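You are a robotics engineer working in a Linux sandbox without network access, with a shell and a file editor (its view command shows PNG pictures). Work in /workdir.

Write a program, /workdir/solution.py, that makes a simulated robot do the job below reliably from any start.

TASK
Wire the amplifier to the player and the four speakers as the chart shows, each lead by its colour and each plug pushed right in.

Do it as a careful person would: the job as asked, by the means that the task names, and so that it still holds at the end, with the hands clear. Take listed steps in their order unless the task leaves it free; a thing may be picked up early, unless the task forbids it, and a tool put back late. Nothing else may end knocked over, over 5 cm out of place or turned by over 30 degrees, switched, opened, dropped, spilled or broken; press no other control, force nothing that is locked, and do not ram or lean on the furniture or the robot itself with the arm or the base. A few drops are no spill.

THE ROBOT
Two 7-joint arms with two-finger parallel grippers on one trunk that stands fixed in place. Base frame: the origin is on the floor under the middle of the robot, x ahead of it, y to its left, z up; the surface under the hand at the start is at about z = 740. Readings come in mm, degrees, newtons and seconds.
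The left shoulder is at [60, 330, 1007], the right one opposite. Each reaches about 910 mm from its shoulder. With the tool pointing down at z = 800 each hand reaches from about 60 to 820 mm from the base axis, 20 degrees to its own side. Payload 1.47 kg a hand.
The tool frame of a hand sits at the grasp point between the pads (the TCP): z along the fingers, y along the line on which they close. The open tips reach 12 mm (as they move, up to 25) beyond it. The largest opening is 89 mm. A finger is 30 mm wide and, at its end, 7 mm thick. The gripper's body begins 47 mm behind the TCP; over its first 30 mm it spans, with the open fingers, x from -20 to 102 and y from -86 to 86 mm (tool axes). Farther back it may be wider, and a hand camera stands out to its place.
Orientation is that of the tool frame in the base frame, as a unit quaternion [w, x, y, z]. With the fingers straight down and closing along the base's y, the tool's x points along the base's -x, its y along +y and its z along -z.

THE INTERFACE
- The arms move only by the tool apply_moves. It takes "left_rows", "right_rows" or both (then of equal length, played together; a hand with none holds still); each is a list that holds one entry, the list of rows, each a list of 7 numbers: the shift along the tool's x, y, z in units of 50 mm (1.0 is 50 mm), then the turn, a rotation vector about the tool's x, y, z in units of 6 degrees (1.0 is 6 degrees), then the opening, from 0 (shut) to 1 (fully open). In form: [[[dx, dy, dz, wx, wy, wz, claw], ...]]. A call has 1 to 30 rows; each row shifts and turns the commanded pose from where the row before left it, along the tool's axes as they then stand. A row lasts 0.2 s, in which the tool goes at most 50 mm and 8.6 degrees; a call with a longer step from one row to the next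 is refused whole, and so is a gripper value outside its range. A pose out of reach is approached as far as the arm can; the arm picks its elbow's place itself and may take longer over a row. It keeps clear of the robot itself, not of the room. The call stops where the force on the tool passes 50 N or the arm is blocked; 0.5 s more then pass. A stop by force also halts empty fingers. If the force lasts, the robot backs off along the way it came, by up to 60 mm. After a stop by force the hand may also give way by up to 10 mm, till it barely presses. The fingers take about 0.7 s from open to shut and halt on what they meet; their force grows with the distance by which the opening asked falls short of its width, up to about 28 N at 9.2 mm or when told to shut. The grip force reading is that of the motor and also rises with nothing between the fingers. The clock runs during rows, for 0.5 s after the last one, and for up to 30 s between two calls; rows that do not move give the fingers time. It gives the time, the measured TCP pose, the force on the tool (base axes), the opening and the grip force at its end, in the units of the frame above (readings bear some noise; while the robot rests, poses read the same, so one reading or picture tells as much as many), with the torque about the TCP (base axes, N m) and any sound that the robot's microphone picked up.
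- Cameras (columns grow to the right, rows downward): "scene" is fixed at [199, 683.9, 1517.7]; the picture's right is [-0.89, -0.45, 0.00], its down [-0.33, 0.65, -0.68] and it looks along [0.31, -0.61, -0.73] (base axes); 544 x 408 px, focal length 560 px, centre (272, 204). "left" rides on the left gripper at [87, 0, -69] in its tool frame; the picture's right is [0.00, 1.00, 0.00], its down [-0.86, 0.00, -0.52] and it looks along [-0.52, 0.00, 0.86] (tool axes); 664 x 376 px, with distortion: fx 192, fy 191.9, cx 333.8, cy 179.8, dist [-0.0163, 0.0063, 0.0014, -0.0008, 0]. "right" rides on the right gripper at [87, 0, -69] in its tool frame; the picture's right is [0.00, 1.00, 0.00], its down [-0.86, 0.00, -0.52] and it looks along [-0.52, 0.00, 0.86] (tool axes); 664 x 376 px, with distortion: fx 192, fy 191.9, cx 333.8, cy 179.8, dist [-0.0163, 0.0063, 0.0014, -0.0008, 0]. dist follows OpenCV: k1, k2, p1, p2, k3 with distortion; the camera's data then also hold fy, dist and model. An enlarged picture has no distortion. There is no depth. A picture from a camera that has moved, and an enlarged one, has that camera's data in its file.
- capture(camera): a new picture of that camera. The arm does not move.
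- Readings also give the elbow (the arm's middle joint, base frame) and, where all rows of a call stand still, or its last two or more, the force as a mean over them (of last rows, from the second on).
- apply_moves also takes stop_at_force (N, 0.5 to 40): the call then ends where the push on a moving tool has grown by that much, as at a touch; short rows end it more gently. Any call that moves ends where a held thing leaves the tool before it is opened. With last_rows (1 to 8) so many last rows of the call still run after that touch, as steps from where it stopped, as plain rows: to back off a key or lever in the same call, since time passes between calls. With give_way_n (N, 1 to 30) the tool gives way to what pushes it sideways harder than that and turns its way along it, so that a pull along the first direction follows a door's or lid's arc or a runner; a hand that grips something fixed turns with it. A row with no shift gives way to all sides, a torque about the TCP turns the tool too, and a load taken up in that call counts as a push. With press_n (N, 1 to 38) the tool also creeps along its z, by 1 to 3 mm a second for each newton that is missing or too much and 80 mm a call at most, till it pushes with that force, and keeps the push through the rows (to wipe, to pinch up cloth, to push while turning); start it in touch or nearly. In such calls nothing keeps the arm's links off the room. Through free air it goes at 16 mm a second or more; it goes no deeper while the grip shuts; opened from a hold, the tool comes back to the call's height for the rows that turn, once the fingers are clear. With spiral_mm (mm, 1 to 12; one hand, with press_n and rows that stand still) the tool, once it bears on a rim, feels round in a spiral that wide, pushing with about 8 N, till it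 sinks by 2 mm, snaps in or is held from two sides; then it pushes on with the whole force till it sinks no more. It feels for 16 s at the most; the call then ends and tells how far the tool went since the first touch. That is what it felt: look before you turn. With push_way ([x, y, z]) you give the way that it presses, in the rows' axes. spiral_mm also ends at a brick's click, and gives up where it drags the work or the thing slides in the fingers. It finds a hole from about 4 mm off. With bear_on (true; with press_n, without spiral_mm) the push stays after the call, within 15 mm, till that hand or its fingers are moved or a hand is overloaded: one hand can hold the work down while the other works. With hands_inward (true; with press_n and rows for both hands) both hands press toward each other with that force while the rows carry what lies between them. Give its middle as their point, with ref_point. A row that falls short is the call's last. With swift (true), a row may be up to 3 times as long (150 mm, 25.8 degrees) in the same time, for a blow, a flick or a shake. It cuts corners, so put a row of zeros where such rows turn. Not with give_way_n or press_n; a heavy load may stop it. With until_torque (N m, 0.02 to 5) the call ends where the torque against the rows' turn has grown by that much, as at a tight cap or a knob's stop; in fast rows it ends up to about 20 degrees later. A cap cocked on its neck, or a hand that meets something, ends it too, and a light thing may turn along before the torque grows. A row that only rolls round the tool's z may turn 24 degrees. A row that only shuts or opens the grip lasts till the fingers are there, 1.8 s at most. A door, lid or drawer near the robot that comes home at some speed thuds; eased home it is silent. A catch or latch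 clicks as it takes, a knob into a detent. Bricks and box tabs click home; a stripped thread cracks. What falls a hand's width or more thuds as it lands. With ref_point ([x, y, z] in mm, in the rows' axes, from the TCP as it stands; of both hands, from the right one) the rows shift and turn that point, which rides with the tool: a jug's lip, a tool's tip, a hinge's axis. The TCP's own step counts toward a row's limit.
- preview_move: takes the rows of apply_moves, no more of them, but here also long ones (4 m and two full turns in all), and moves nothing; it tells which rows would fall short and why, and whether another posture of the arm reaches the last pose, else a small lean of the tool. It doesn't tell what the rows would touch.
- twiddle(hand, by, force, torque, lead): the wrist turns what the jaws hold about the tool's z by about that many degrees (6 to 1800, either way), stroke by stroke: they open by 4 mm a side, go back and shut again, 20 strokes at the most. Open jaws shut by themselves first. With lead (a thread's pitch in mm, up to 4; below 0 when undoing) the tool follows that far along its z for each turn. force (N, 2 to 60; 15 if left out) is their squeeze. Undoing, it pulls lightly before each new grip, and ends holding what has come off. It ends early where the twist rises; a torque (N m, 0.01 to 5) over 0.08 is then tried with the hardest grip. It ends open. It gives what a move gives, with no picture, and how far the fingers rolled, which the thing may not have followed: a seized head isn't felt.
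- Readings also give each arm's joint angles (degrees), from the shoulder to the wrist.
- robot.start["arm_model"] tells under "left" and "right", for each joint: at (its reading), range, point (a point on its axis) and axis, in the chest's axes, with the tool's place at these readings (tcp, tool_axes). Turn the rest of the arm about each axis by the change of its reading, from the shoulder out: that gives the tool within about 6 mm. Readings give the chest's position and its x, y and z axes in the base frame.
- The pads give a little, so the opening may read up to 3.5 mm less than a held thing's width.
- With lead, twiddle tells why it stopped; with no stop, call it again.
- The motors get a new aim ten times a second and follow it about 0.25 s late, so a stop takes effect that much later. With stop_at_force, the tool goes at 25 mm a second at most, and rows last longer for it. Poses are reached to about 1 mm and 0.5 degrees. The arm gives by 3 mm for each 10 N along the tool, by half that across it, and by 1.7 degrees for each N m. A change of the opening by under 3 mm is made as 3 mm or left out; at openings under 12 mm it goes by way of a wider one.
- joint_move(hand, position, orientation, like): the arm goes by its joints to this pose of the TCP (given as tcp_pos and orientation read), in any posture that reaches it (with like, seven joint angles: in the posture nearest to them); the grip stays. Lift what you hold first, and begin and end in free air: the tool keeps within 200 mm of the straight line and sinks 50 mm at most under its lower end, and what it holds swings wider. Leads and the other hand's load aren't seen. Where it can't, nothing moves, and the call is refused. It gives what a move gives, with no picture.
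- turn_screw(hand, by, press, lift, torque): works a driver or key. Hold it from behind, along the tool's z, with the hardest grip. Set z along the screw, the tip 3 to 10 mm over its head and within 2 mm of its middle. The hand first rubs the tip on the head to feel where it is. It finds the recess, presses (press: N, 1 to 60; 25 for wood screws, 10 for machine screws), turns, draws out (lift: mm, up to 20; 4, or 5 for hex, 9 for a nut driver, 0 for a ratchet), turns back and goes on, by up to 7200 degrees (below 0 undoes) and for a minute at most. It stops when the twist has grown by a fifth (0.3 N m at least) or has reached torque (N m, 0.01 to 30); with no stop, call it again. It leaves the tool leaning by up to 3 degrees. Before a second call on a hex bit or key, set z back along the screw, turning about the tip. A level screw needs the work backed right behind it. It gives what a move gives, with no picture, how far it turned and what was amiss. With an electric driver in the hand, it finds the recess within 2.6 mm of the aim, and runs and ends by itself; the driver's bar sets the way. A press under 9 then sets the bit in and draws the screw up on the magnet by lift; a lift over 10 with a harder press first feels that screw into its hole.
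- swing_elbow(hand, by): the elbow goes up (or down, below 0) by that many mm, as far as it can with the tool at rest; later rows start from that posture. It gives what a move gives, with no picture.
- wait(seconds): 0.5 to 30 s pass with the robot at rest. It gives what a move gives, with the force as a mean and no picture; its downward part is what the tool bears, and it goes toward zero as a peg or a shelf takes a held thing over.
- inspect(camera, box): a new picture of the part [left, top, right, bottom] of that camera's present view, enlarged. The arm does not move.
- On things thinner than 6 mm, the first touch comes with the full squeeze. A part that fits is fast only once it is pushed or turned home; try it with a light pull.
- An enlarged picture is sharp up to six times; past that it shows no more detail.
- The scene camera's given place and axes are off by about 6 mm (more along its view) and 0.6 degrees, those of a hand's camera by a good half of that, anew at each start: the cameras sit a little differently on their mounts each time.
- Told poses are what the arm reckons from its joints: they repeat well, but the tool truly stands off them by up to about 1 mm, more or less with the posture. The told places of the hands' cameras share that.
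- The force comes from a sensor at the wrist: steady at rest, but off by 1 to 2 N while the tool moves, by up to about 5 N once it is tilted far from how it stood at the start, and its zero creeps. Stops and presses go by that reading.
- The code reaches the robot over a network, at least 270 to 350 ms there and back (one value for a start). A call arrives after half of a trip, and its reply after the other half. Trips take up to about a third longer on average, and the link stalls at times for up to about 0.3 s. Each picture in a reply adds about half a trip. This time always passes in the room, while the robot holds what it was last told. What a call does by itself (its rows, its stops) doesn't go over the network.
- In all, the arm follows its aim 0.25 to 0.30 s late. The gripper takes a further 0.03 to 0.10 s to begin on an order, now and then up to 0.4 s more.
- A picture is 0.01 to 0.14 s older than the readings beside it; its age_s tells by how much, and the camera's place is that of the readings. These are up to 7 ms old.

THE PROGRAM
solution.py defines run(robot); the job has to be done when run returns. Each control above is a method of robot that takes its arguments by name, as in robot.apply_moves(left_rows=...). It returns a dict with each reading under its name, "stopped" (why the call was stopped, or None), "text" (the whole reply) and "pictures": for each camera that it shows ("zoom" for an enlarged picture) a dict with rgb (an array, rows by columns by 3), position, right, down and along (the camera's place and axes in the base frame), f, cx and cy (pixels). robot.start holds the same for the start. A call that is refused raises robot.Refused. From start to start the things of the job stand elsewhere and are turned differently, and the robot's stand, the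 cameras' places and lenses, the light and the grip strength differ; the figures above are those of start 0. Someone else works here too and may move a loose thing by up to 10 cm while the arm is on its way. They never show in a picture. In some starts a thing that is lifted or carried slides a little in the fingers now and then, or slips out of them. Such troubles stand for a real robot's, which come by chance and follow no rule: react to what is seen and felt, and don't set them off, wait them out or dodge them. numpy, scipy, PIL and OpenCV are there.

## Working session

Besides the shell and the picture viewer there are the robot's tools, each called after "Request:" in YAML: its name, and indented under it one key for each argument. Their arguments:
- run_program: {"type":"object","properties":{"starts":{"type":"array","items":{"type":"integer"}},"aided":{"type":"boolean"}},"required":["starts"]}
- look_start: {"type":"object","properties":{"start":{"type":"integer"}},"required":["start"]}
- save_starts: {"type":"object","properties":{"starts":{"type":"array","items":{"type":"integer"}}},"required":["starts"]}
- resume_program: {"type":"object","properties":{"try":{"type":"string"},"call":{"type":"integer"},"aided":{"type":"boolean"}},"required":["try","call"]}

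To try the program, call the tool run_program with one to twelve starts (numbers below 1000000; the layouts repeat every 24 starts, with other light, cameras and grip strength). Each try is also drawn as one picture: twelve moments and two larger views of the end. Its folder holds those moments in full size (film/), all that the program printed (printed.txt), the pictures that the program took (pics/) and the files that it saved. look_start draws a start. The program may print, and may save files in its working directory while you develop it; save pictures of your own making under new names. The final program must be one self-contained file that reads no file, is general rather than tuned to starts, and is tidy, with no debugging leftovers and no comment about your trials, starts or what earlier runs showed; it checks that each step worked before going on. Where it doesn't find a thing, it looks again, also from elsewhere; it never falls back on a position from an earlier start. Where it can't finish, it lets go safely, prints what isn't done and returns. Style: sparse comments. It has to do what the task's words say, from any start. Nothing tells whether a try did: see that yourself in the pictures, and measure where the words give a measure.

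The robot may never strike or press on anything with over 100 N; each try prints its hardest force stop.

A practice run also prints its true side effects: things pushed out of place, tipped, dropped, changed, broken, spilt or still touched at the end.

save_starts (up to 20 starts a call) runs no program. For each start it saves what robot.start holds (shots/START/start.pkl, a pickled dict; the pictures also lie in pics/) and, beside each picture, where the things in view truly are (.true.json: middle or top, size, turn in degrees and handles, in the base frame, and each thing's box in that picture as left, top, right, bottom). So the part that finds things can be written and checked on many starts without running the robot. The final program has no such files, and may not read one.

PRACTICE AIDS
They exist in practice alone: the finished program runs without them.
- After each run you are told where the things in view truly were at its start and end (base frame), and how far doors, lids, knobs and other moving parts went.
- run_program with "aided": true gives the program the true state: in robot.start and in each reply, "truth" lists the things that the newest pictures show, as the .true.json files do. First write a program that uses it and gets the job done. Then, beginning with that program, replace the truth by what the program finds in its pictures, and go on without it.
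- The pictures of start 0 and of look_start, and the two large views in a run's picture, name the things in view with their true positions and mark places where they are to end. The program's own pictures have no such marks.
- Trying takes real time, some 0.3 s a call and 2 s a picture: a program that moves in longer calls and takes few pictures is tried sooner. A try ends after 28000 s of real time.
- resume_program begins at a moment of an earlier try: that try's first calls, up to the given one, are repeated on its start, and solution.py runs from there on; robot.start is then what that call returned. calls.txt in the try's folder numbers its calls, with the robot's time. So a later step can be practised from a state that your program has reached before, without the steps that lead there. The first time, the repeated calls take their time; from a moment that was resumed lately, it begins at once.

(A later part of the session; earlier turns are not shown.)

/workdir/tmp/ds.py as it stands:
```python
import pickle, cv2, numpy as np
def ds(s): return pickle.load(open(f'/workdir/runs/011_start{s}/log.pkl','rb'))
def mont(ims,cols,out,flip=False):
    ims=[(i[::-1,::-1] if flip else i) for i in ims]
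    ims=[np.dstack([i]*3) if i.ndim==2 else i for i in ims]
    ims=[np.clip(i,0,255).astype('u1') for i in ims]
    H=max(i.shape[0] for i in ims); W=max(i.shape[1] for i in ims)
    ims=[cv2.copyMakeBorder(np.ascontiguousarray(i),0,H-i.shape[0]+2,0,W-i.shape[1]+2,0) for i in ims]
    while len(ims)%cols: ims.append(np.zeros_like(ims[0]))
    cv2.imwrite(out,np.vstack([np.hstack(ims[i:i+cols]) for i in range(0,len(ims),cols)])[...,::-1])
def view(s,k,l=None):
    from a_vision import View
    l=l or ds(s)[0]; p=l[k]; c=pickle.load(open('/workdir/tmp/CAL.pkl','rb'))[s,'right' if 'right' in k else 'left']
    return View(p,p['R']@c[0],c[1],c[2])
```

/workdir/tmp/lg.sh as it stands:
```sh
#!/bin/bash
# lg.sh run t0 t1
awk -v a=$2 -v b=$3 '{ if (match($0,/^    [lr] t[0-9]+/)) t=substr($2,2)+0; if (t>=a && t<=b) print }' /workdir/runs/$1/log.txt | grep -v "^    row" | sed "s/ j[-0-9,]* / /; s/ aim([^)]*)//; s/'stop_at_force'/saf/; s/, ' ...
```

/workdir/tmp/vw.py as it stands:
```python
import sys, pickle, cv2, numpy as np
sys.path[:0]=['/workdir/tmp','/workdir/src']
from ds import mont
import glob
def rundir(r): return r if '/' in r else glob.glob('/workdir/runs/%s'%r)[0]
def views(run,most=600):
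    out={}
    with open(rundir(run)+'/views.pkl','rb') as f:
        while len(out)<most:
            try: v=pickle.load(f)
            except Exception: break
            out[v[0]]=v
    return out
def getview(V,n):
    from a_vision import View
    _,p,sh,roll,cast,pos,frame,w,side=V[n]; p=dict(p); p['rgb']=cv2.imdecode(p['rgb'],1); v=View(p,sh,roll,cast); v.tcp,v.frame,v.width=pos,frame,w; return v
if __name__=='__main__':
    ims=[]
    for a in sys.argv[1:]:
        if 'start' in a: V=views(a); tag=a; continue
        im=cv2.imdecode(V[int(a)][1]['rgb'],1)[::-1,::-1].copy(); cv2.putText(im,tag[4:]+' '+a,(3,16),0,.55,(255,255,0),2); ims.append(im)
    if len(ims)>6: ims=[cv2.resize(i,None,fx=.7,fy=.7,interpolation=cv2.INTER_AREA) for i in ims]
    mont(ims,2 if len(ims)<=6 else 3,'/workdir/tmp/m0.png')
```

View /workdir/tmp/m0.png

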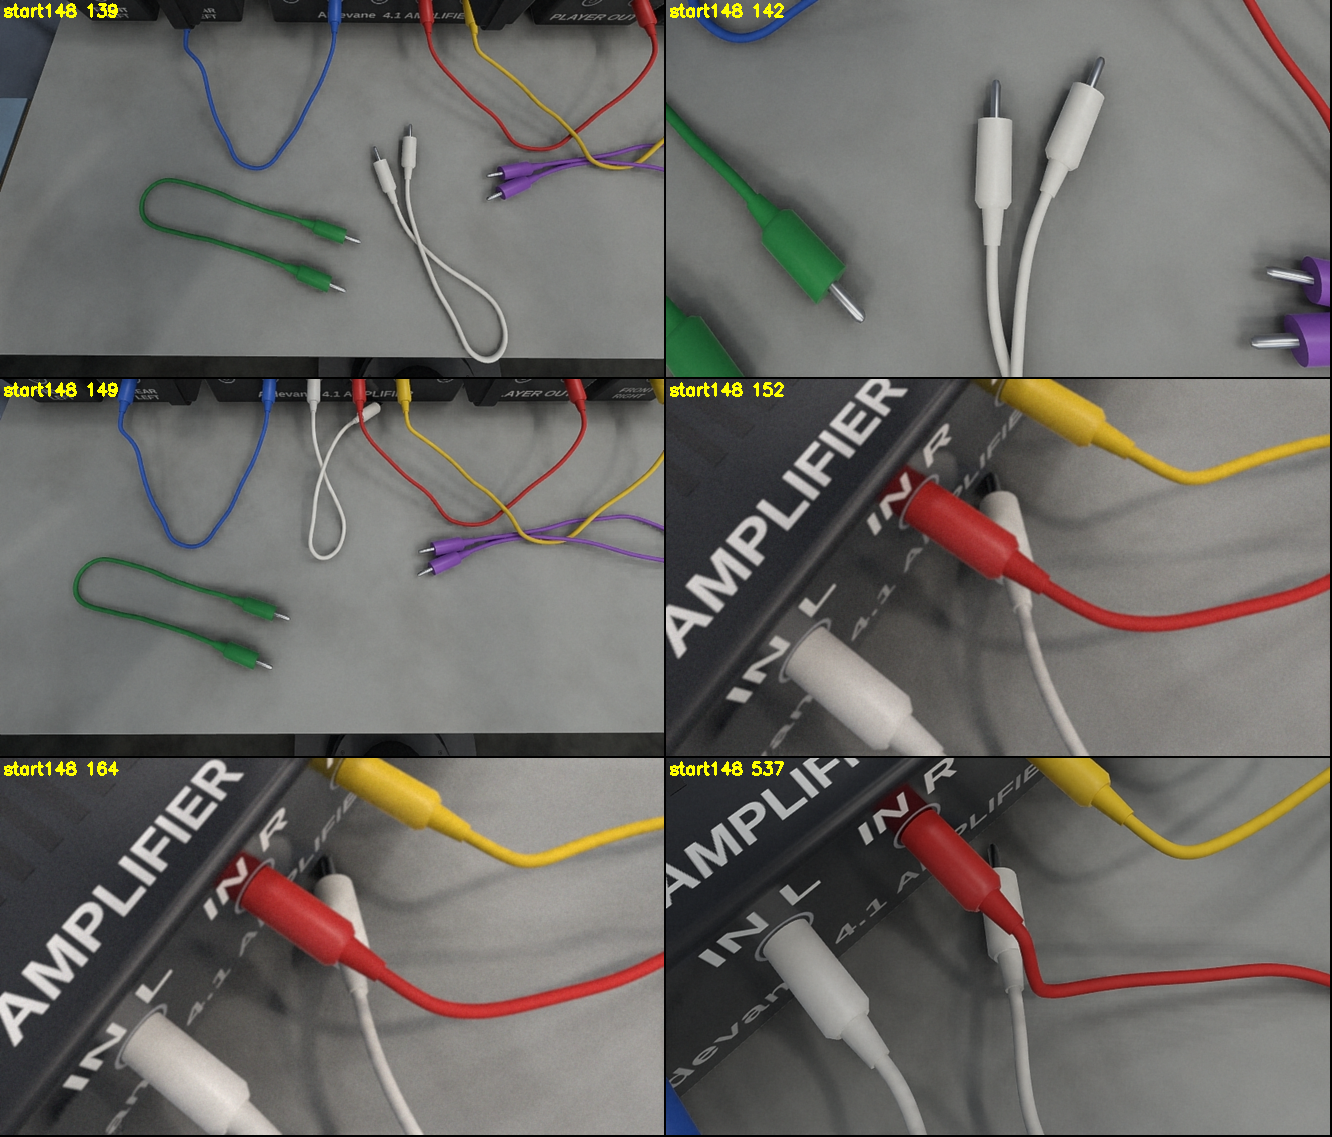

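```bash
cd /workdir && for t in "1135 1160" "1215 1240" "1285 1305" "2110 2135" "2590 2612" "3240 3262" "3310 3335"; do echo "-- $t"; tmp/lg.sh 043_start148 $t 260 | grep -E "saf: [34567]\.5|pull|held|lay" | sed 's/ T([^)]*)//; s/\["stopped in row \([0-9]*\).*/STOP\1/' | cut -c1-130; done; grep "locate AMPL\|pushed AMP" runs/043_start148/log.txt | awk -F'[][]' '$2>990' | cut -c1-60 | tr '\n' ';' | sed 's/locate AMPLIFIER//g; s/pushed AMPLIFIER/PUSH/g'
```

```text
-- 1135 1160
[1151] held (-36.3,0.00,36.6) 3.9
[1151] lay down 4.3 (451.8,139.5,782.6) 316.1
    l t1153 n1 yaw316/0/0 at(538.4,121.1,788.6) F(0.10,5.4,-1.70) w3.9 {saf: 3.5} 
    l t1155 n18 yaw316/0/0 at(534.7,119.7,788.0) F(-3.4,2.20,-0.10) w3.9 {saf: 3.5} STOP3
-- 1215 1240
[1238] held (-36.8,0.00,36.4) 3.2
[1238] lay down 2.04 (480.8,32.9,782.4) 313.0
    l t1240 n9 yaw313/0/0 at(536.1,119.4,790.2) F(-2.80,1.70,-0.60) w3.2 {saf: 3.5} STOP3
!! Setback: the left hand was held up
-- 1285 1305
    l t1297 n5 yaw172/0/0 at(453.2,154.6,790.4) F(-0.20,0.10,-0.10) w2.1 {saf: 4.5} 
    l t1300 n20 yaw172/0/0 at(416.0,145.1,790.6) F(0.70,0.30,0.00) w2.1 {saf: 4.5} STOP10
-- 2110 2135
[2126] pull (-0.23,(361.0,66.4,742.0))
-- 2590 2612
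[2605] pull (-0.55,(383.9,93.8,742.0))
-- 3240 3262
[3256] held (-37.9,-0.00,25.9) 2.80
[3256] lay down 1.78 (433.1,108.9,771.9) 343.6
    l t3259 n10 yaw327/-15/0 at(534.4,116.8,786.0) F(-0.50,-0.50,-0.40) w2.3 {saf: 3.5} STOP3
!! Setback: the left hand was held up
-- 3310 3335
    l t3319 n5 yaw166/0/0 at(473.5,141.4,790.4) F(1.10,1.90,-0.90) w2.8 {saf: 4.5} 
    l t3321 n21 yaw166/0/0 at(468.4,139.2,789.7) F(0.70,1.60,-0.40) w2.8 {saf: 4.5} STOP3
[995]  (585.9,134.4,0.01) 0.90;[1171]  (579.1,131.2,-0.58) 0.93;[1193] PUSH 585.4 True;[1662]  (582.5,128.2,1.72) 0.93;[1726]  (585.1,129.6,-0.25) 0.93;[1778]  (585.1,130.2,-0.48) 0.91;[1833]  (584.7,130.2,-0.41) 0.90;[2342]  (577.4,128.5,2.92) 0.90;[2352] PUSH 585.4 True;[2933]  (580.8,125.2,1.59) 0.92;[2953] PUSH 585.3 True;[3096]  (576.9,129.3,-1.77) 0.92;[3117] PUSH 585.6 True;
```

```bash
cd /workdir && for t in "1294 1322" "2130 2160" "2305 2345" "2610 2640" "3315 3420"; do echo "-- $t"; tmp/lg.sh 043_start148 $t 260 | grep -E "saf: [34567]\.5|pull|held|lay|search|!!" | sed 's/ T([^)]*)//; s/\["stopped in row \([0-9]*\).*/STOP\1/' | cut -c1-130; done; python tmp/vw.py 043_start148 $(awk '/view/{v=$2} /stretch/{printf "%s ",v}' runs/043_start148/log.txt | cut -d' ' -f1,3,4,7,8) 564
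```

```text
-- 1294 1322
    l t1297 n5 yaw172/0/0 at(453.2,154.6,790.4) F(-0.20,0.10,-0.10) w2.1 {saf: 4.5} 
    l t1300 n20 yaw172/0/0 at(416.0,145.1,790.6) F(0.70,0.30,0.00) w2.1 {saf: 4.5} STOP10
-- 2130 2160
    l t2146 n5 yaw201/0/0 at(454.7,123.6,791.2) F(-0.40,1.10,-0.40) w2.8 {saf: 3.5} 
    l t2148 n22 yaw201/0/0 at(446.4,118.4,791.5) F(-0.10,1.20,-0.10) w2.8 {saf: 3.5} STOP4
-- 2305 2345
    l t2316 n5 yaw201/-0/-0 at(505.2,143.0,793.6) F(1.70,1.00,-1.80) w2.8 {saf: 3.5} 
    l t2317 n19 yaw201/0/0 at(502.4,144.6,793.2) F(-1.80,1.00,0.10) w2.8 {saf: 3.5} STOP3
-- 2610 2640
    l t2627 n5 yaw171/0/0 at(476.1,143.0,789.9) F(0.70,1.60,-0.60) w2.8 {saf: 3.5} 
    l t2629 n21 yaw171/0/0 at(471.8,139.9,789.8) F(0.60,1.00,-0.50) w2.8 {saf: 3.5} STOP3
-- 3315 3420
    l t3319 n5 yaw166/0/0 at(473.5,141.4,790.4) F(1.10,1.90,-0.90) w2.8 {saf: 4.5} 
    l t3321 n21 yaw166/0/0 at(468.4,139.2,789.7) F(0.70,1.60,-0.40) w2.8 {saf: 4.5} STOP3
[3346] search white (((431.2,176.1),150.0,0.54))
[3348] search white (((499.2,151.1),-2.00,0.52))
[3350] search white (((508.2,151.1),-6.0,0.66))
[3353] search white ()
[3360] search white (((558.2,113.1),-50.0,0.90))
[3392] held (-39.3,-0.00,25.8) 3.2
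[3392] lay down 1.50 (425.8,101.6,771.8) 344.5
    l t3396 n10 yaw329/-15/0 at(526.8,122.8,829.9) F(0.70,1.70,-0.40) w2.8 {saf: 4.5} 
    l t3402 n21 yaw344/0/0 at(426.1,101.8,829.5) F(0.60,1.50,-0.40) w2.8 {saf: 4.5} 
```

View /workdir/tmp/m0.png

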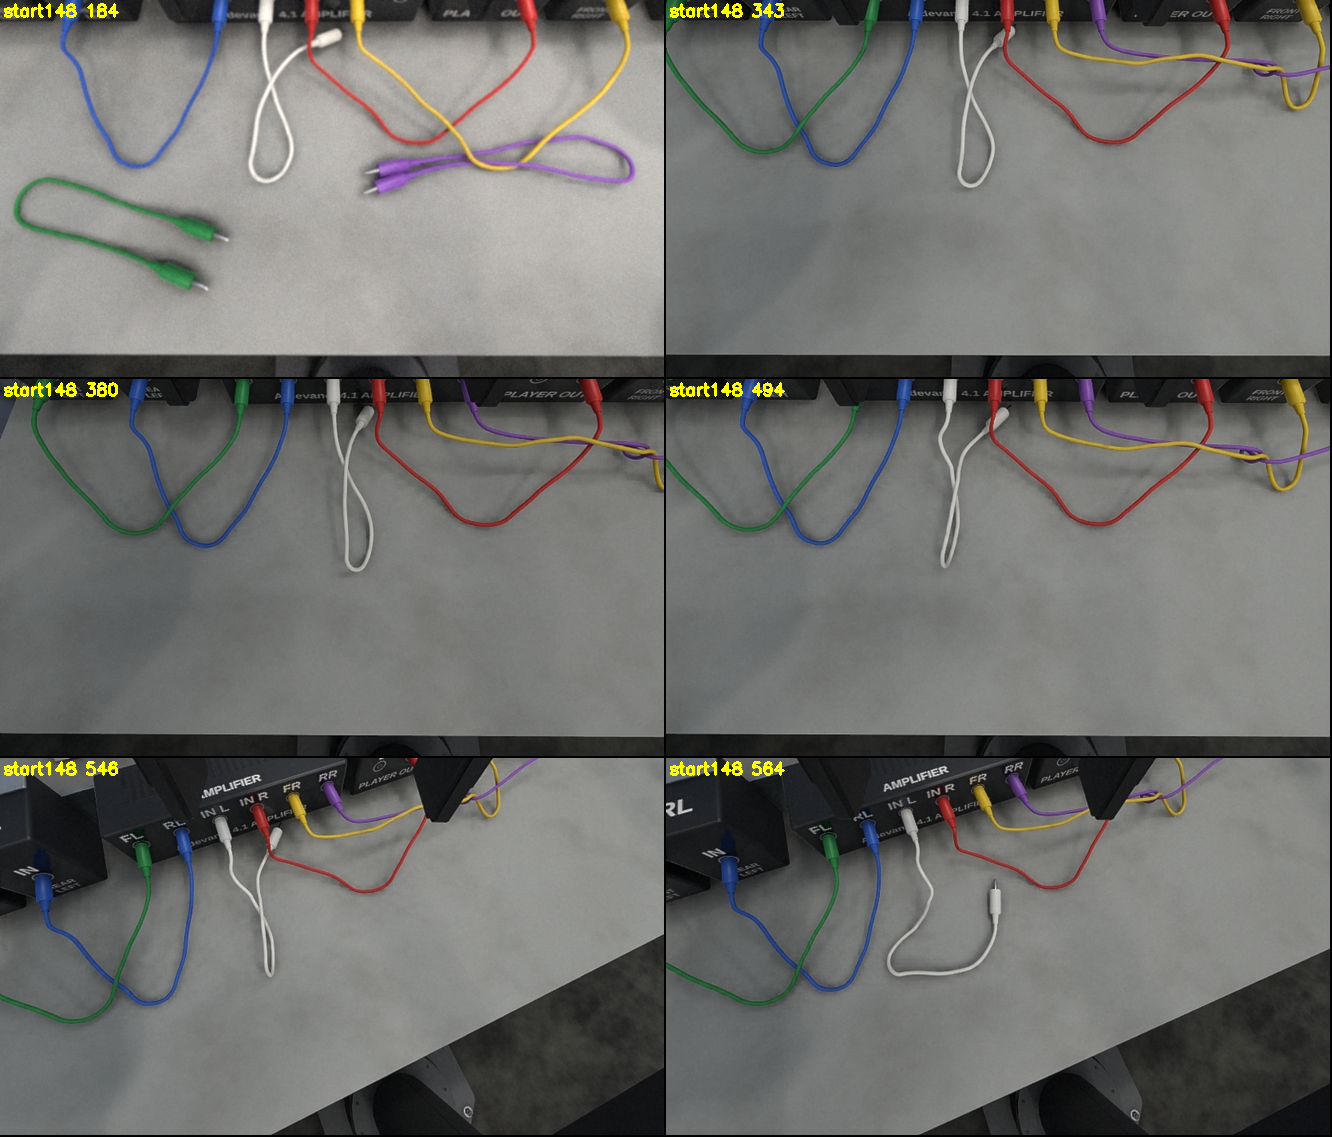

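```bash
cd /workdir && cat build.sh && wc -l src/*.py && grep -n "Effort\|effort\.\|TIME_LIMIT" src/*.py
```

```text
#!/bin/bash
cd /workdir
if [ "$1" = final ]; then cat src/a_vision.py src/b_hand.py src/c_job.py | grep -v '# DBG$' > solution.py
else cat src/a_vision.py src/b_hand.py src/c_job.py src/z_dbg.py $1 > solution.py; fi
python -c "import ast;ast.parse(open('solution.py').read())" && wc -l solution.py
  537 src/a_vision.py
  263 src/b_hand.py
  856 src/c_job.py
   28 src/z_dbg.py
 1684 total
src/c_job.py:5:TIME_LIMIT = 3600.0
src/c_job.py:34:class Effort:
src/c_job.py:65:        self.effort = Effort()
src/c_job.py:277:            plug.score -= 0.25 * sum(np.linalg.norm(plug.pos - p) < 15 for p in self.effort.phantoms)
src/c_job.py:317:        return pairs[self.effort.rounds % len(pairs)]
src/c_job.py:336:                self.effort.phantoms.append(plug.pos)
src/c_job.py:347:            self.effort.phantoms.append(plug.pos)
src/c_job.py:406:            cost += 0.9 * sum(abs(g.back - back) < 9 for g in self.effort.failed_grips)
src/c_job.py:411:                total += 0.9 * crowded if direct else 1.2 + 0.3 * self.effort.moves
src/c_job.py:453:        self.effort.rolls += 1
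src/c_job.py:468:        hand, low = grip.hand, grip.covered and self.effort.moves % 2 == 0
src/c_job.py:491:        self.effort.moves += 1
src/c_job.py:498:        hand.feel([*hand.aim[:2], height], force=self.effort.pull)
src/c_job.py:499:        if not hand.move([*pos[:2], height], yaw, 0, roll, step=5, stop_at_force=self.effort.pull):
src/c_job.py:515:            cost += 0.8 * sum(np.linalg.norm(stretch.pos - p) < 30 for p in self.effort.tugged_at)
src/c_job.py:519:        if cost > 4 + 0.5 * self.effort.tugs:
src/c_job.py:544:        if cost > 6 + self.effort.tugs:
src/c_job.py:550:        self.effort = replace(self.effort, phantoms=[], misses=0, tugs=self.effort.tugs + 1)
src/c_job.py:562:        self.effort.tugged_at.append(stretch.pos)
src/c_job.py:587:        z, feel = pos[2] + 30, partial(hand.feel, force=self.effort.pull)
src/c_job.py:608:        if clear <= 0.25 or abs(slip + 1) > 3.5 + 0.5 * self.effort.fumbles:
src/c_job.py:642:            snapped = self.press(hand, 12, 5, spiral_mm=5 + min(self.effort.fumbles, 2))
src/c_job.py:654:        if not snapped and not max(9 - 2 * self.effort.fumbles, 5.5) < depth() < 18:
src/c_job.py:736:        if not grip.direct or shallow and self.effort.moves < 3:
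src/c_job.py:749:        self.effort = Effort()
src/c_job.py:754:        effort.misses += 1
src/c_job.py:758:        snared = plug and effort.tugs < 2 and snare_depth(table, colour, plug, self.wired())
src/c_job.py:760:        if snared or effort.misses > 2:
src/c_job.py:773:        cramped = self.room(plug.pos) < 55 and (grip.hazard > 2 or len(effort.failed_grips) > 1)
src/c_job.py:774:        rolls = abs(plug.pitch) < 13 and abs(abs(plug.yaw) - 90) < 55 and effort.rolls < 3 + effort.tugs
src/c_job.py:777:            effort.misses = 0
src/c_job.py:779:        if grip.hazard > 2.5 + 0.7 * effort.tugs:
src/c_job.py:785:            effort.failed_grips.append(grip)
src/c_job.py:788:        effort.misses = 0
src/c_job.py:792:            effort.fumbles += 1
src/c_job.py:793:            effort.misses = 2 * isinstance(setback, Snag)
src/c_job.py:811:        if self.hand.reply["time_s"] > TIME_LIMIT:
src/c_job.py:825:        self.effort = Effort()
```

```bash
cd /workdir && cat src/c_job.py | sed -n 1,420p
```

```text
# --------------------------------------------------------------------- job

TIME_LIMIT = 3600.0
FREE_TABLE = 290.0  # from the row of devices to the table's front edge
STAND_OFF = 14.0
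ON_CABLE = 39
ROLL_LEAN = 10.0
SURE = 0.72  # a plug's likeness from which it is hardly ever something else

# Where a plug can be held, as (back, left): by the barrel, the pin or the cable.
HOLDS = [(back, 0) for back in (12, 8, 16, 29, 3, -8, -16, -22)] + list(product((-30, ON_CABLE), (0, 5.5, -5.5)))


@dataclass
class Grip:
    """A way to take a plug: the TCP sits back mm behind the barrel's middle and left mm beside it."""
    hand: Hand
    yaw: float
    pitch: float = 0.0
    roll: float = 0.0
    back: float = ON_CABLE
    left: float = 0.0
    opening: float = 20.0
    flipped: bool = False  # the hand faces the other way than the plug
    direct: bool = False  # the plug can go straight to its socket
    crowded: bool = False  # a cable lies between the open fingers
    covered: bool = False  # a cable lies over the plug
    hazard: float = 0.0


@dataclass
class Effort:
    """What has been tried so far to get the next plug in."""
    failed_grips: list = field(default_factory=list)
    phantoms: list = field(default_factory=list)
    tugged_at: list = field(default_factory=list)
    misses: int = 0  # tries since the plug was last in the fingers
    fumbles: int = 0  # tries that failed with the plug in the fingers
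    moves: int = 0
    tugs: int = 0
    rolls: int = 0

    @property
    def pull(self):
        """How hard the held lead may pull before a move is given up."""
        return 3.5 + min(self.fumbles, 4)

    @property
    def rounds(self):
        return (len(self.failed_grips) + self.fumbles + self.tugs) // 3 + self.moves // 3


class Job:
    def __init__(self, robot):
        self.robot = robot
        self.hands = [Hand(robot, side) for side in ("left", "right")]
        self.hand = self.hands[0]
        self.devices = {}
        self.backed_at = {}  # the x of each pushed device's face when the rail stopped it
        self.seated = set()
        self.last_seen = {}
        self.shoves = Counter()
        self.effort = Effort()

    @property
    def line(self):
        return max(self.backed_at.values(), default=None)

    @property
    def edge(self):
        return self.line - FREE_TABLE

    def use(self, hand):
        for other in self.hands:
            if other is not hand:
                other.park()
        self.hand = hand
        return hand

    def easiest(self, poses):
        """(strain, hand, whole turn to add to the yaws) for going through these poses."""
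        found = [(max(hand.strain(pos, yaw + turn) for pos, yaw in poses), hand, turn)
                 for hand in self.hands for turn in (0, 360, -360)]
        return min(found, key=lambda o: o[0] + 0.12 * (o[1] is not self.hand)
                   + abs(poses[0][1] + o[2] - o[1].yaw) / 5000)

    def vantage(self, pos, pitch):
        pos = np.array(pos, float)
        hand = min(self.hands, key=lambda h: max(np.linalg.norm((pos - h.shoulder)[:2]), 580) - 10 * (h is self.hand))
        self.use(hand).travel(pos, hand.forward_yaw(pos), pitch, FULL_OPENING)
        return hand

    # ---- devices

    def survey(self):
        """Find all six devices, from further places where some do not show."""
        found = {}
        places = [(410, y, 290) for y in (340, 90, -160)] + [(470, y, 330) for y in (450, 200, -50, -280)]
        for x, y, z in places + [(300, y, 280) for y in (430, 150, -130, -400)]:
            hand = self.vantage((x, y, TABLE + z), 22)
            view = hand.look(box((x - 50, x + 290), (y - 170, y + 170), [TABLE + 100]))
            xs, ys = np.arange(x - 110.0, x + 330), np.arange(y - 290.0, y + 290)
            seen = find_devices(view, xs, ys, 48 if x == places[0][0] else 96)
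            for name, (device, quality) in seen.items():
                merit = quality - abs(device.y - y) / 1500
                if merit > found.get(name, (0, 0))[1]:
                    found[name] = device, merit
            note("survey", {n: (d.x, d.y, d.yaw, q) for n, (d, q) in seen.items()})  # DBG
            if len(found) == len(WIDTH):
                break
        self.devices.update({name: device for name, (device, _) in found.items()})
        if len(found) < len(WIDTH):
            raise Setback("not found: " + ", ".join(name for name in WIDTH if name not in found))

    def locate(self, name):
        """A fresh, close look at one device."""
        old = self.devices[name]
        hand = self.vantage((old.x - 45, old.y, TABLE + 230), 15)
        view = hand.look(old.point([-45, -45, 100, 100], [-90, 90, -90, 90], TABLE + HEIGHT[name]))
        device, quality = fit_device(view, old)
        if quality < 0.86 or np.hypot(device.x - old.x, device.y - old.y) > 12:
            xs, ys = np.arange(old.x - 110, old.x + 150), np.arange(old.y - 170, old.y + 170)
            device, quality = find_devices(view, xs, ys).get(name, (None, 0))
        note("locate", name, device and (device.x, device.y, device.yaw), quality)  # DBG
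        if device is None:
            self.survey()
        else:
            self.devices[name] = device
        return self.devices[name]

    def room(self, points, name=None, z=TABLE):
        """Level distance of points from the other devices that are taller than z."""
        return min((d.distance(points).min() for d in self.devices.values()
                    if d.name != name and TABLE + HEIGHT[d.name] > z), default=np.inf)

    def leeway(self, device, ys):
        """The gap to its neighbours that a device would have at the rail at each y."""
        return np.min([np.full(np.shape(ys), 99.0)]
                      + [np.abs(ys - d.point(DEPTH / 2)[1]) - (WIDTH[d.name] + WIDTH[device.name]) / 2
                         for d in self.devices.values() if d.name != device.name and d.x > device.x - 40], 0)

    def is_backed(self, device):
        x = self.backed_at.get(device.name, self.line)
        return x is not None and device.x > x - 4.5 and abs(device.yaw) < 2.5

    def in_lane(self, device):
        return self.is_backed(device) or abs(device.yaw) < 19 and self.leeway(device, device.point(DEPTH / 2)[1]) > 2

    def slide_into_lane(self, name):
        """Take a device by its top and slide it in front of the nearest gap in the row."""
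        start = self.devices[name]
        ys = start.y + np.arange(-250, 251)
        lane = ys[np.argmin(np.abs(ys - start.y) + 20 * np.maximum(0, 20 - self.leeway(start, ys)))]
        rim = np.linspace(0, 1, 9)[:, None, None]

        def sweep(a, b):
            for t in np.linspace(0.15, 1, 10):
                corners = Device(name, *((1 - t) * np.array(a) + t * np.array(b))).corners()
                yield rim * corners + (1 - rim) * np.roll(corners, 1, 0)

        for x in start.x - np.arange(0, 140, 10):
            path = [(start.x, start.y, start.yaw), (x, start.y, start.yaw), (x, lane, 0.0)]
            least = min(3.0, self.room(start.corners(), name) - 1)
            if all(self.room(p, name) > least for a, b in zip(path, path[1:]) for p in sweep(a, b)):
                break
        holds = [(0, 40.0), (0, 20.0), (90, 40.0), (-90, 40.0)][0 if name in SPEAKERS else 2:]
        z = TABLE + HEIGHT[name] - 5
        plans = []
        for rank, (across, back) in enumerate(holds):
            poses = [(Device(name, *p).point(back, 0, z), p[2] + across) for p in path]
            fingers = [pos + box((-17, 0, 17), (-58, -40, 40, 58), [0]) @ tool_frame(yaw).T for pos, yaw in poses]
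            tight = max(0, 2 - self.room(np.array(fingers), name, z - 20))
            strain, hand, turn = self.easiest(poses)
            plans.append((tight + 3 * max(strain - 0.7, 0) + 0.1 * rank, hand, [(p, a + turn) for p, a in poses]))
        _, hand, poses = min(plans, key=lambda plan: plan[0])
        note("slide", name, path, poses, [p[0] for p in plans])  # DBG
        self.use(hand).travel([*poses[0][0][:2], HOVER_Z], poses[0][1], 0, FULL_OPENING)
        hand.feel(poses[0][0], force=6)
        hand.stay(opening=60)
        if hand.width < 66:
            raise Setback(f"{name} was not between the fingers")
        for pos, yaw in poses[1:]:
            hand.feel(pos, yaw, force=16)
        hand.stay(opening=min(hand.width + 12, FULL_OPENING))
        hand.withdraw()
        self.devices[name] = Device(name, *path[-1])

    def push_to_rail(self, name):
        """Push a device back with two fingertips till the rail stops it."""
        device, lean = self.devices[name], 6
        opening = min(WIDTH[name] - 26, FULL_OPENING)
        tips = tool_frame(0, lean) @ (-15, 0, finger_reach(opening))
        y = device.point(DEPTH / 2)[1]
        first = device.x - abs(np.tan(np.radians(device.yaw))) * (opening / 2 + 10 + abs(y - device.y)) - 8
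        last = max(device.x + 70 if self.line is None else self.line + 14, first + 25)
        start, end = (np.array([x, y, TABLE + 56]) - tips for x in (first, last))
        _, hand, yaw = self.easiest([(start, 0), (end, 0)])
        self.use(hand).travel([*start[:2], HOVER_Z], yaw, lean, opening)
        hand.feel(start, force=8)
        if self.line is not None and last - first > 60:
            hand.feel(end - (40, 0, 0), force=10)
        touched = not hand.move(end, step=2.5, stop_at_force=10) and hand.reply["stopped"]
        x = (hand.pos + tips)[0]
        note("pushed", name, x, bool(touched))  # DBG
        hand.move(hand.aim - (10, 0, 0))
        hand.withdraw()
        self.devices[name] = Device(name, x, y, 0.0)
        if touched:
            self.backed_at[name] = x
        else:
            raise Setback(f"{name} has not reached the rail")

    def line_up(self):
        """Stand the devices square against the rail, which takes the push of the plugs."""
        names = [name for name in WIDTH if self.shoves[name] < 7]
        for name in sorted(names, key=lambda n: self.devices[n].x):
            if not self.in_lane(self.devices[name]) and not self.in_lane(self.locate(name)):
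                self.shoves[name] += 1
                self.slide_into_lane(name)
                self.locate(name)
        for name in sorted(names, key=lambda n: (n != "AMPLIFIER", -self.devices[n].y)):
            if not self.is_backed(self.devices[name]):
                self.shoves[name] += 1
                self.push_to_rail(name)

    def check_row(self):
        """See whether a device has moved, and put it back."""
        row = sorted(self.devices.values(), key=lambda d: d.y)
        hand = self.vantage((np.median([d.x for d in row]) - 90, (row[0].y + row[-1].y) / 2, TABLE + 320), 22)
        moved = []
        for half in (row[:3], row[3:]):
            view = hand.look(np.vstack([d.corners(TABLE + HEIGHT[d.name]) for d in half]))
            for old in half:
                new, quality = fit_device(view, old)
                _log("    row " + _f((old.name, new.x - old.x, new.y - old.y, new.yaw - old.yaw, quality)))  # DBG
                if quality < 0.65 or np.hypot(new.x - old.x, new.y - old.y) > 10 or abs(new.yaw - old.yaw) > 6:
                    moved.append(old.name)
        for name in moved:
            self.locate(name)
        self.line_up()

    # ---- finding plugs

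    def socket(self, end):
        return self.devices[end[0]].point(0, end[1], SOCKET_Z)

    def open_ends(self, colour):
        return [end for end in CHART[colour] if (colour, end) not in self.seated]

    def wired(self):
        return [colour for colour in CHART if not self.open_ends(colour)]

    def taken_sockets(self, colour):
        return [self.socket(end) for end in CHART[colour] if (colour, end) in self.seated]

    def overhang(self, point):
        """1 under the cables that hang from the plugs that are in, falling to 0 away from them."""
        offsets = [np.abs(self.socket(end) - point) for _, end in self.seated]
        return max((np.clip((130 - x) / 40, 0, 1) * np.clip((60 - y) / 20, 0, 1) for x, y, _ in offsets), default=0)

    def mask(self, view):
        """Hide the devices, whose panels mirror the leads, except for the foot, against which a plug may lie."""
        for device in self.devices.values():
            view.hide(np.vstack([device.corners(TABLE + 24), device.corners(TABLE + HEIGHT[device.name])]))
        return view

    def loose_plugs(self, view, colour, xs, ys):
        """The likely loose plugs of a colour in a view, best first."""
        row = [device.y for device in self.devices.values()]
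        plugs = [p for p in find_plugs(view, colour, xs, ys) if p.score > SURE or min(row) < p.pos[1] < max(row)]
        for socket in self.taken_sockets(colour):
            seen = view.along_ray(socket - (BARREL, 0, 0), TABLE + RADIUS)
            plugs = [p for p in plugs if np.linalg.norm(p.pos - seen) > 22]
        for plug in plugs:
            plug.score -= 0.25 * sum(np.linalg.norm(plug.pos - p) < 15 for p in self.effort.phantoms)
        return sorted((p for p in plugs if p.score > 0.35), key=lambda p: -p.score)

    def view_table(self, x, y):
        hand = self.vantage((x + 30, y, TABLE + 220), -10)
        return self.mask(hand.look(box((x - 150, x + 180), (y - 210, y + 210), [TABLE])))

    def search(self, colour, wanted):
        """The loose plugs of a lead and a view of the table round them."""
        x, y = self.line - 150, self.devices["AMPLIFIER"].y - 50
        places = [(x, y), (x - 70, y), (x, y + 230), (x, y - 230), (x - 70, y + 250), (x - 70, y - 250)]
        if colour in self.last_seen:
            places.insert(0, (min(x, self.last_seen[colour][0] + 50), self.last_seen[colour][1]))
        best = [], None
        for x, y in places:
            x = max(x, 270)
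            view = self.view_table(x, y)
            xs, ys = np.arange(x - 200, self.line + 35), np.arange(y - 300, y + 300)
            plugs = [p for p in self.loose_plugs(view, colour, xs, ys) if p.pos[0] < self.line + 14][:wanted]
            note("search", colour, [(p.pos[:2], p.yaw, p.score) for p in plugs])  # DBG
            if sum(p.score for p in plugs) > sum(p.score for p in best[0]):
                best = plugs, view
            if len(plugs) == wanted and plugs[-1].score > SURE:
                break
        plugs = [p for p in best[0] if p.score > SURE] or best[0][:1]
        if plugs:
            self.last_seen[colour] = np.mean([p.pos for p in plugs], 0)
        return plugs, best[1]

    def pair_up(self, colour, plugs, view):
        """The plug to take next and its socket, so that the lead ends up without a loop."""
        way, middle = sum(heading(p.yaw) for p in plugs), np.mean([p.pos for p in plugs], 0)
        pairs = []
        for plug in sorted(plugs, key=lambda p: -p.pos[0]):
            is_left = np.cross(way, plug.pos - middle)[2] > 0 if len(plugs) == 2 else plug.yaw < 0
            pairs.append((plug, (max if is_left else min)(self.open_ends(colour), key=lambda e: self.socket(e)[1])))
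        if len(pairs) == 2 and crosses(view, colour, {c for c, _ in self.seated}):
            # A long carry would drag the other plug in under the lead that is crossed.
            pairs.sort(key=lambda pair: max(np.linalg.norm(self.socket(pair[1]) - pair[0].pos), 280))
            note("crosses")  # DBG
        return pairs[self.effort.rounds % len(pairs)]

    def measure(self, colour, plug, hand, yaw):
        """The plug's pose from two close views, the second with the camera over it."""
        above = np.array([*plug.pos[:2], HOVER_Z])

        def awkward(pos):
            return max(hand.strain(pos, yaw) - 0.75, 0) * 4 + max(pos[0] - self.line, 210 - pos[0], 0) / 20

        aside = min((above + 20 * heading(yaw) + side * left_of(yaw) for side in (85, -85)),
                    key=lambda pos: awkward(pos) + pos[0] / 500)
        ahead = min((67, 50, 30, 10), key=lambda d: awkward(above + d * heading(yaw)) - d / 100)
        views, sights = [], []
        for pos in (aside, above + ahead * heading(yaw)):
            self.use(hand).travel(pos, yaw, 0, 30)
            view = self.mask(hand.look(plug.pos + box((-56, 56), (-60, 60), [0]) @ tool_frame(yaw).T))
            xs, ys = (np.arange(v - 75, v + 75) for v in plug.pos[:2])
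            near = [p for p in self.loose_plugs(view, colour, xs, ys) if np.linalg.norm(p.pos - plug.pos) < 36]
            if not near:
                self.effort.phantoms.append(plug.pos)
                raise Setback(f"the {colour} plug is not where it was")
            views.append(view)
            sights.append(near)
        top = min(sights[1], key=lambda p: np.linalg.norm(p.pos - plug.pos) - 50 * p.score)
        fitted = max((triangulate(views, colour, (side, top)) for side in sights[0]),
                     key=lambda p: p.score - p.pos[2] / 200)
        note("measure", colour, plug.pos, top.pos, fitted)  # DBG
        flanks = views[1].sample(views[1].inks(CHART), fitted.strip(np.arange(-10, 11), (-4.8, 4.8))).mean()
        in_device = self.room(fitted.pos) < (50 if fitted.pos[2] > TABLE + 32 else 0)
        if fitted.score + 0.4 * flanks < 0.6 or in_device:
            self.effort.phantoms.append(plug.pos)
            raise Setback(f"the {colour} plug does not show as a loose one")
        if fitted.pos[2] < TABLE + RADIUS + 2.3 and abs(fitted.pitch) < 11:
            level = Plug(views[1].along_ray(fitted.pos, TABLE + RADIUS), fitted.yaw)
            fitted = fit_plug(views[1:], colour, level, (0.5, 0.5, 0, 1, 0))
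        return fitted, views[1]

    # ---- handling plugs

    def clash(self, pos, frame, opening):
        """How far the hand at this pose would reach into a device or a plug that is in."""
        points = pos + hand_outline(opening) @ frame.T
        gaps = [np.maximum(d.distance(points), points[:, 2] - TABLE - HEIGHT[d.name]) for d in self.devices.values()]
        gaps += [np.maximum(Plug(self.socket(end) - (BARREL, 0, 0), 0).distance(points),
                            points[:, 2] - SOCKET_Z - RADIUS) for _, end in self.seated]
        return max(0, 3.5 - np.min(gaps))

    def crowding(self, colour, plug, view):
        """A function that rates what lies in the way of the fingers at a hold, and between them."""
        xs, ys = (np.arange(v - 80, v + 80) for v in plug.pos[:2])
        neighbours = [fit_plug([view], c, p, (1, 1, 0, 4, 0)) for c in CHART for p in find_plugs(view, c, xs, ys)
                      if c != colour or plug.distance(view.along_ray(p.pos, plug.pos[2])) > 2]
        own, any_lead = view.inks([colour]), view.inks(CHART)
        foreign, tied = view.inks(set(CHART) - {colour, "white"}), view.inks({c for c, _ in self.seated})

        @lru_cache(None)
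        def rate(back, left, opening):
            along, sides = np.arange(-16, 17, 2) - back, np.arange(-opening / 2 - 8, opening / 2 + 9)
            inside = np.abs(sides) <= opening / 2
            beside = np.abs(sides + left) > (4.5 if back > 35 else 7.7)
            inner, outer = (plug.strip(along, sides[part] + left) for part in (inside & beside, ~inside))
            between = view.sample(any_lead, inner).mean()
            cost = 2 * between + 3 * view.sample(any_lead, outer).mean()
            cost += 4 * (view.sample(tied, inner).mean() + view.sample(tied, outer).mean())
            cost += 6 * view.sample(foreign, plug.strip(along, (-3, 0, 3))).mean()
            cost += sum(max(0, 0.5 - p.distance(outer).min()) + (p.distance(inner).min() < 0)
                        for p in neighbours if p.score > 0.5)
            if back > 20:
                cost += 2 * (1 - view.sample(own, plug.strip(along, np.arange(-4, 5))).max(1).mean())
            return cost, between > 0.04
        return rate

    def choose_grip(self, colour, plug, socket, view=None):
        """The best hold on the plug; without a view, as if nothing lay near it."""
        rate = self.crowding(colour, plug, view) if view else lambda *_: (0, False)
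        covered = bool(view) and lies_under(view, colour, plug)
        postures = ((23, 0), (18, 0), (18, 9), (18, -9), (18, 14), (18, -14))
        grips = []
        slope = np.clip(plug.pitch, -15, 15)
        for (back, left), (opening, roll), flipped, tilt in product(HOLDS, postures, (False, True), {slope, 0}):
            if roll and abs(back) >= 30:
                continue
            yaw, pitch = plug.yaw + 180 * flipped, -tilt if flipped else tilt
            frame = tool_frame(yaw, pitch, roll)
            pos = plug.point(-back, left) - 22 * frame[:, 2]
            hazard, crowded = rate(back, left, opening)
            hazard += self.clash(pos, frame, opening)
            cost = hazard + 0.08 * (opening < 20) + abs(back - 12) / 60 + abs(left) / 40
            cost += abs(roll) / 12 + 2 * (roll != 0 and back > 25) + 0.3 * flipped + 0.3 * (tilt != slope)
            cost += 0.9 * sum(abs(g.back - back) < 9 for g in self.effort.failed_grips)
            may_go_direct = not (flipped or covered) and tilt == slope and 8 <= back <= 16
            for direct in (False, True)[:1 + may_go_direct]:
                strain, hand, turn = self.easiest([(pos, yaw)] + [(socket - (PIN_TIP + back - 12, 0, 0), 0)] * direct)
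                total = cost + 0.5 * strain + 5 * (strain > 1)
                total += 0.9 * crowded if direct else 1.2 + 0.3 * self.effort.moves
                grips.append((total, Grip(hand, yaw + turn, pitch, roll, back, left, opening,
                                          flipped, direct, crowded, covered, hazard)))
        cost, grip = min(grips, key=lambda g: g[0])
        note("grip", cost, grip.hand.side, [v for v in vars(grip).values()][1:7], [k for k, v in list(vars(grip).items())[7:11] if v], 'z%.2f' % grip.hazard)  # DBG
        return grip

    def take(self, plug, grip):
        """Close the fingers on the plug. Gives its middle in the tool frame."""
        hand = self.use(grip.hand)
```

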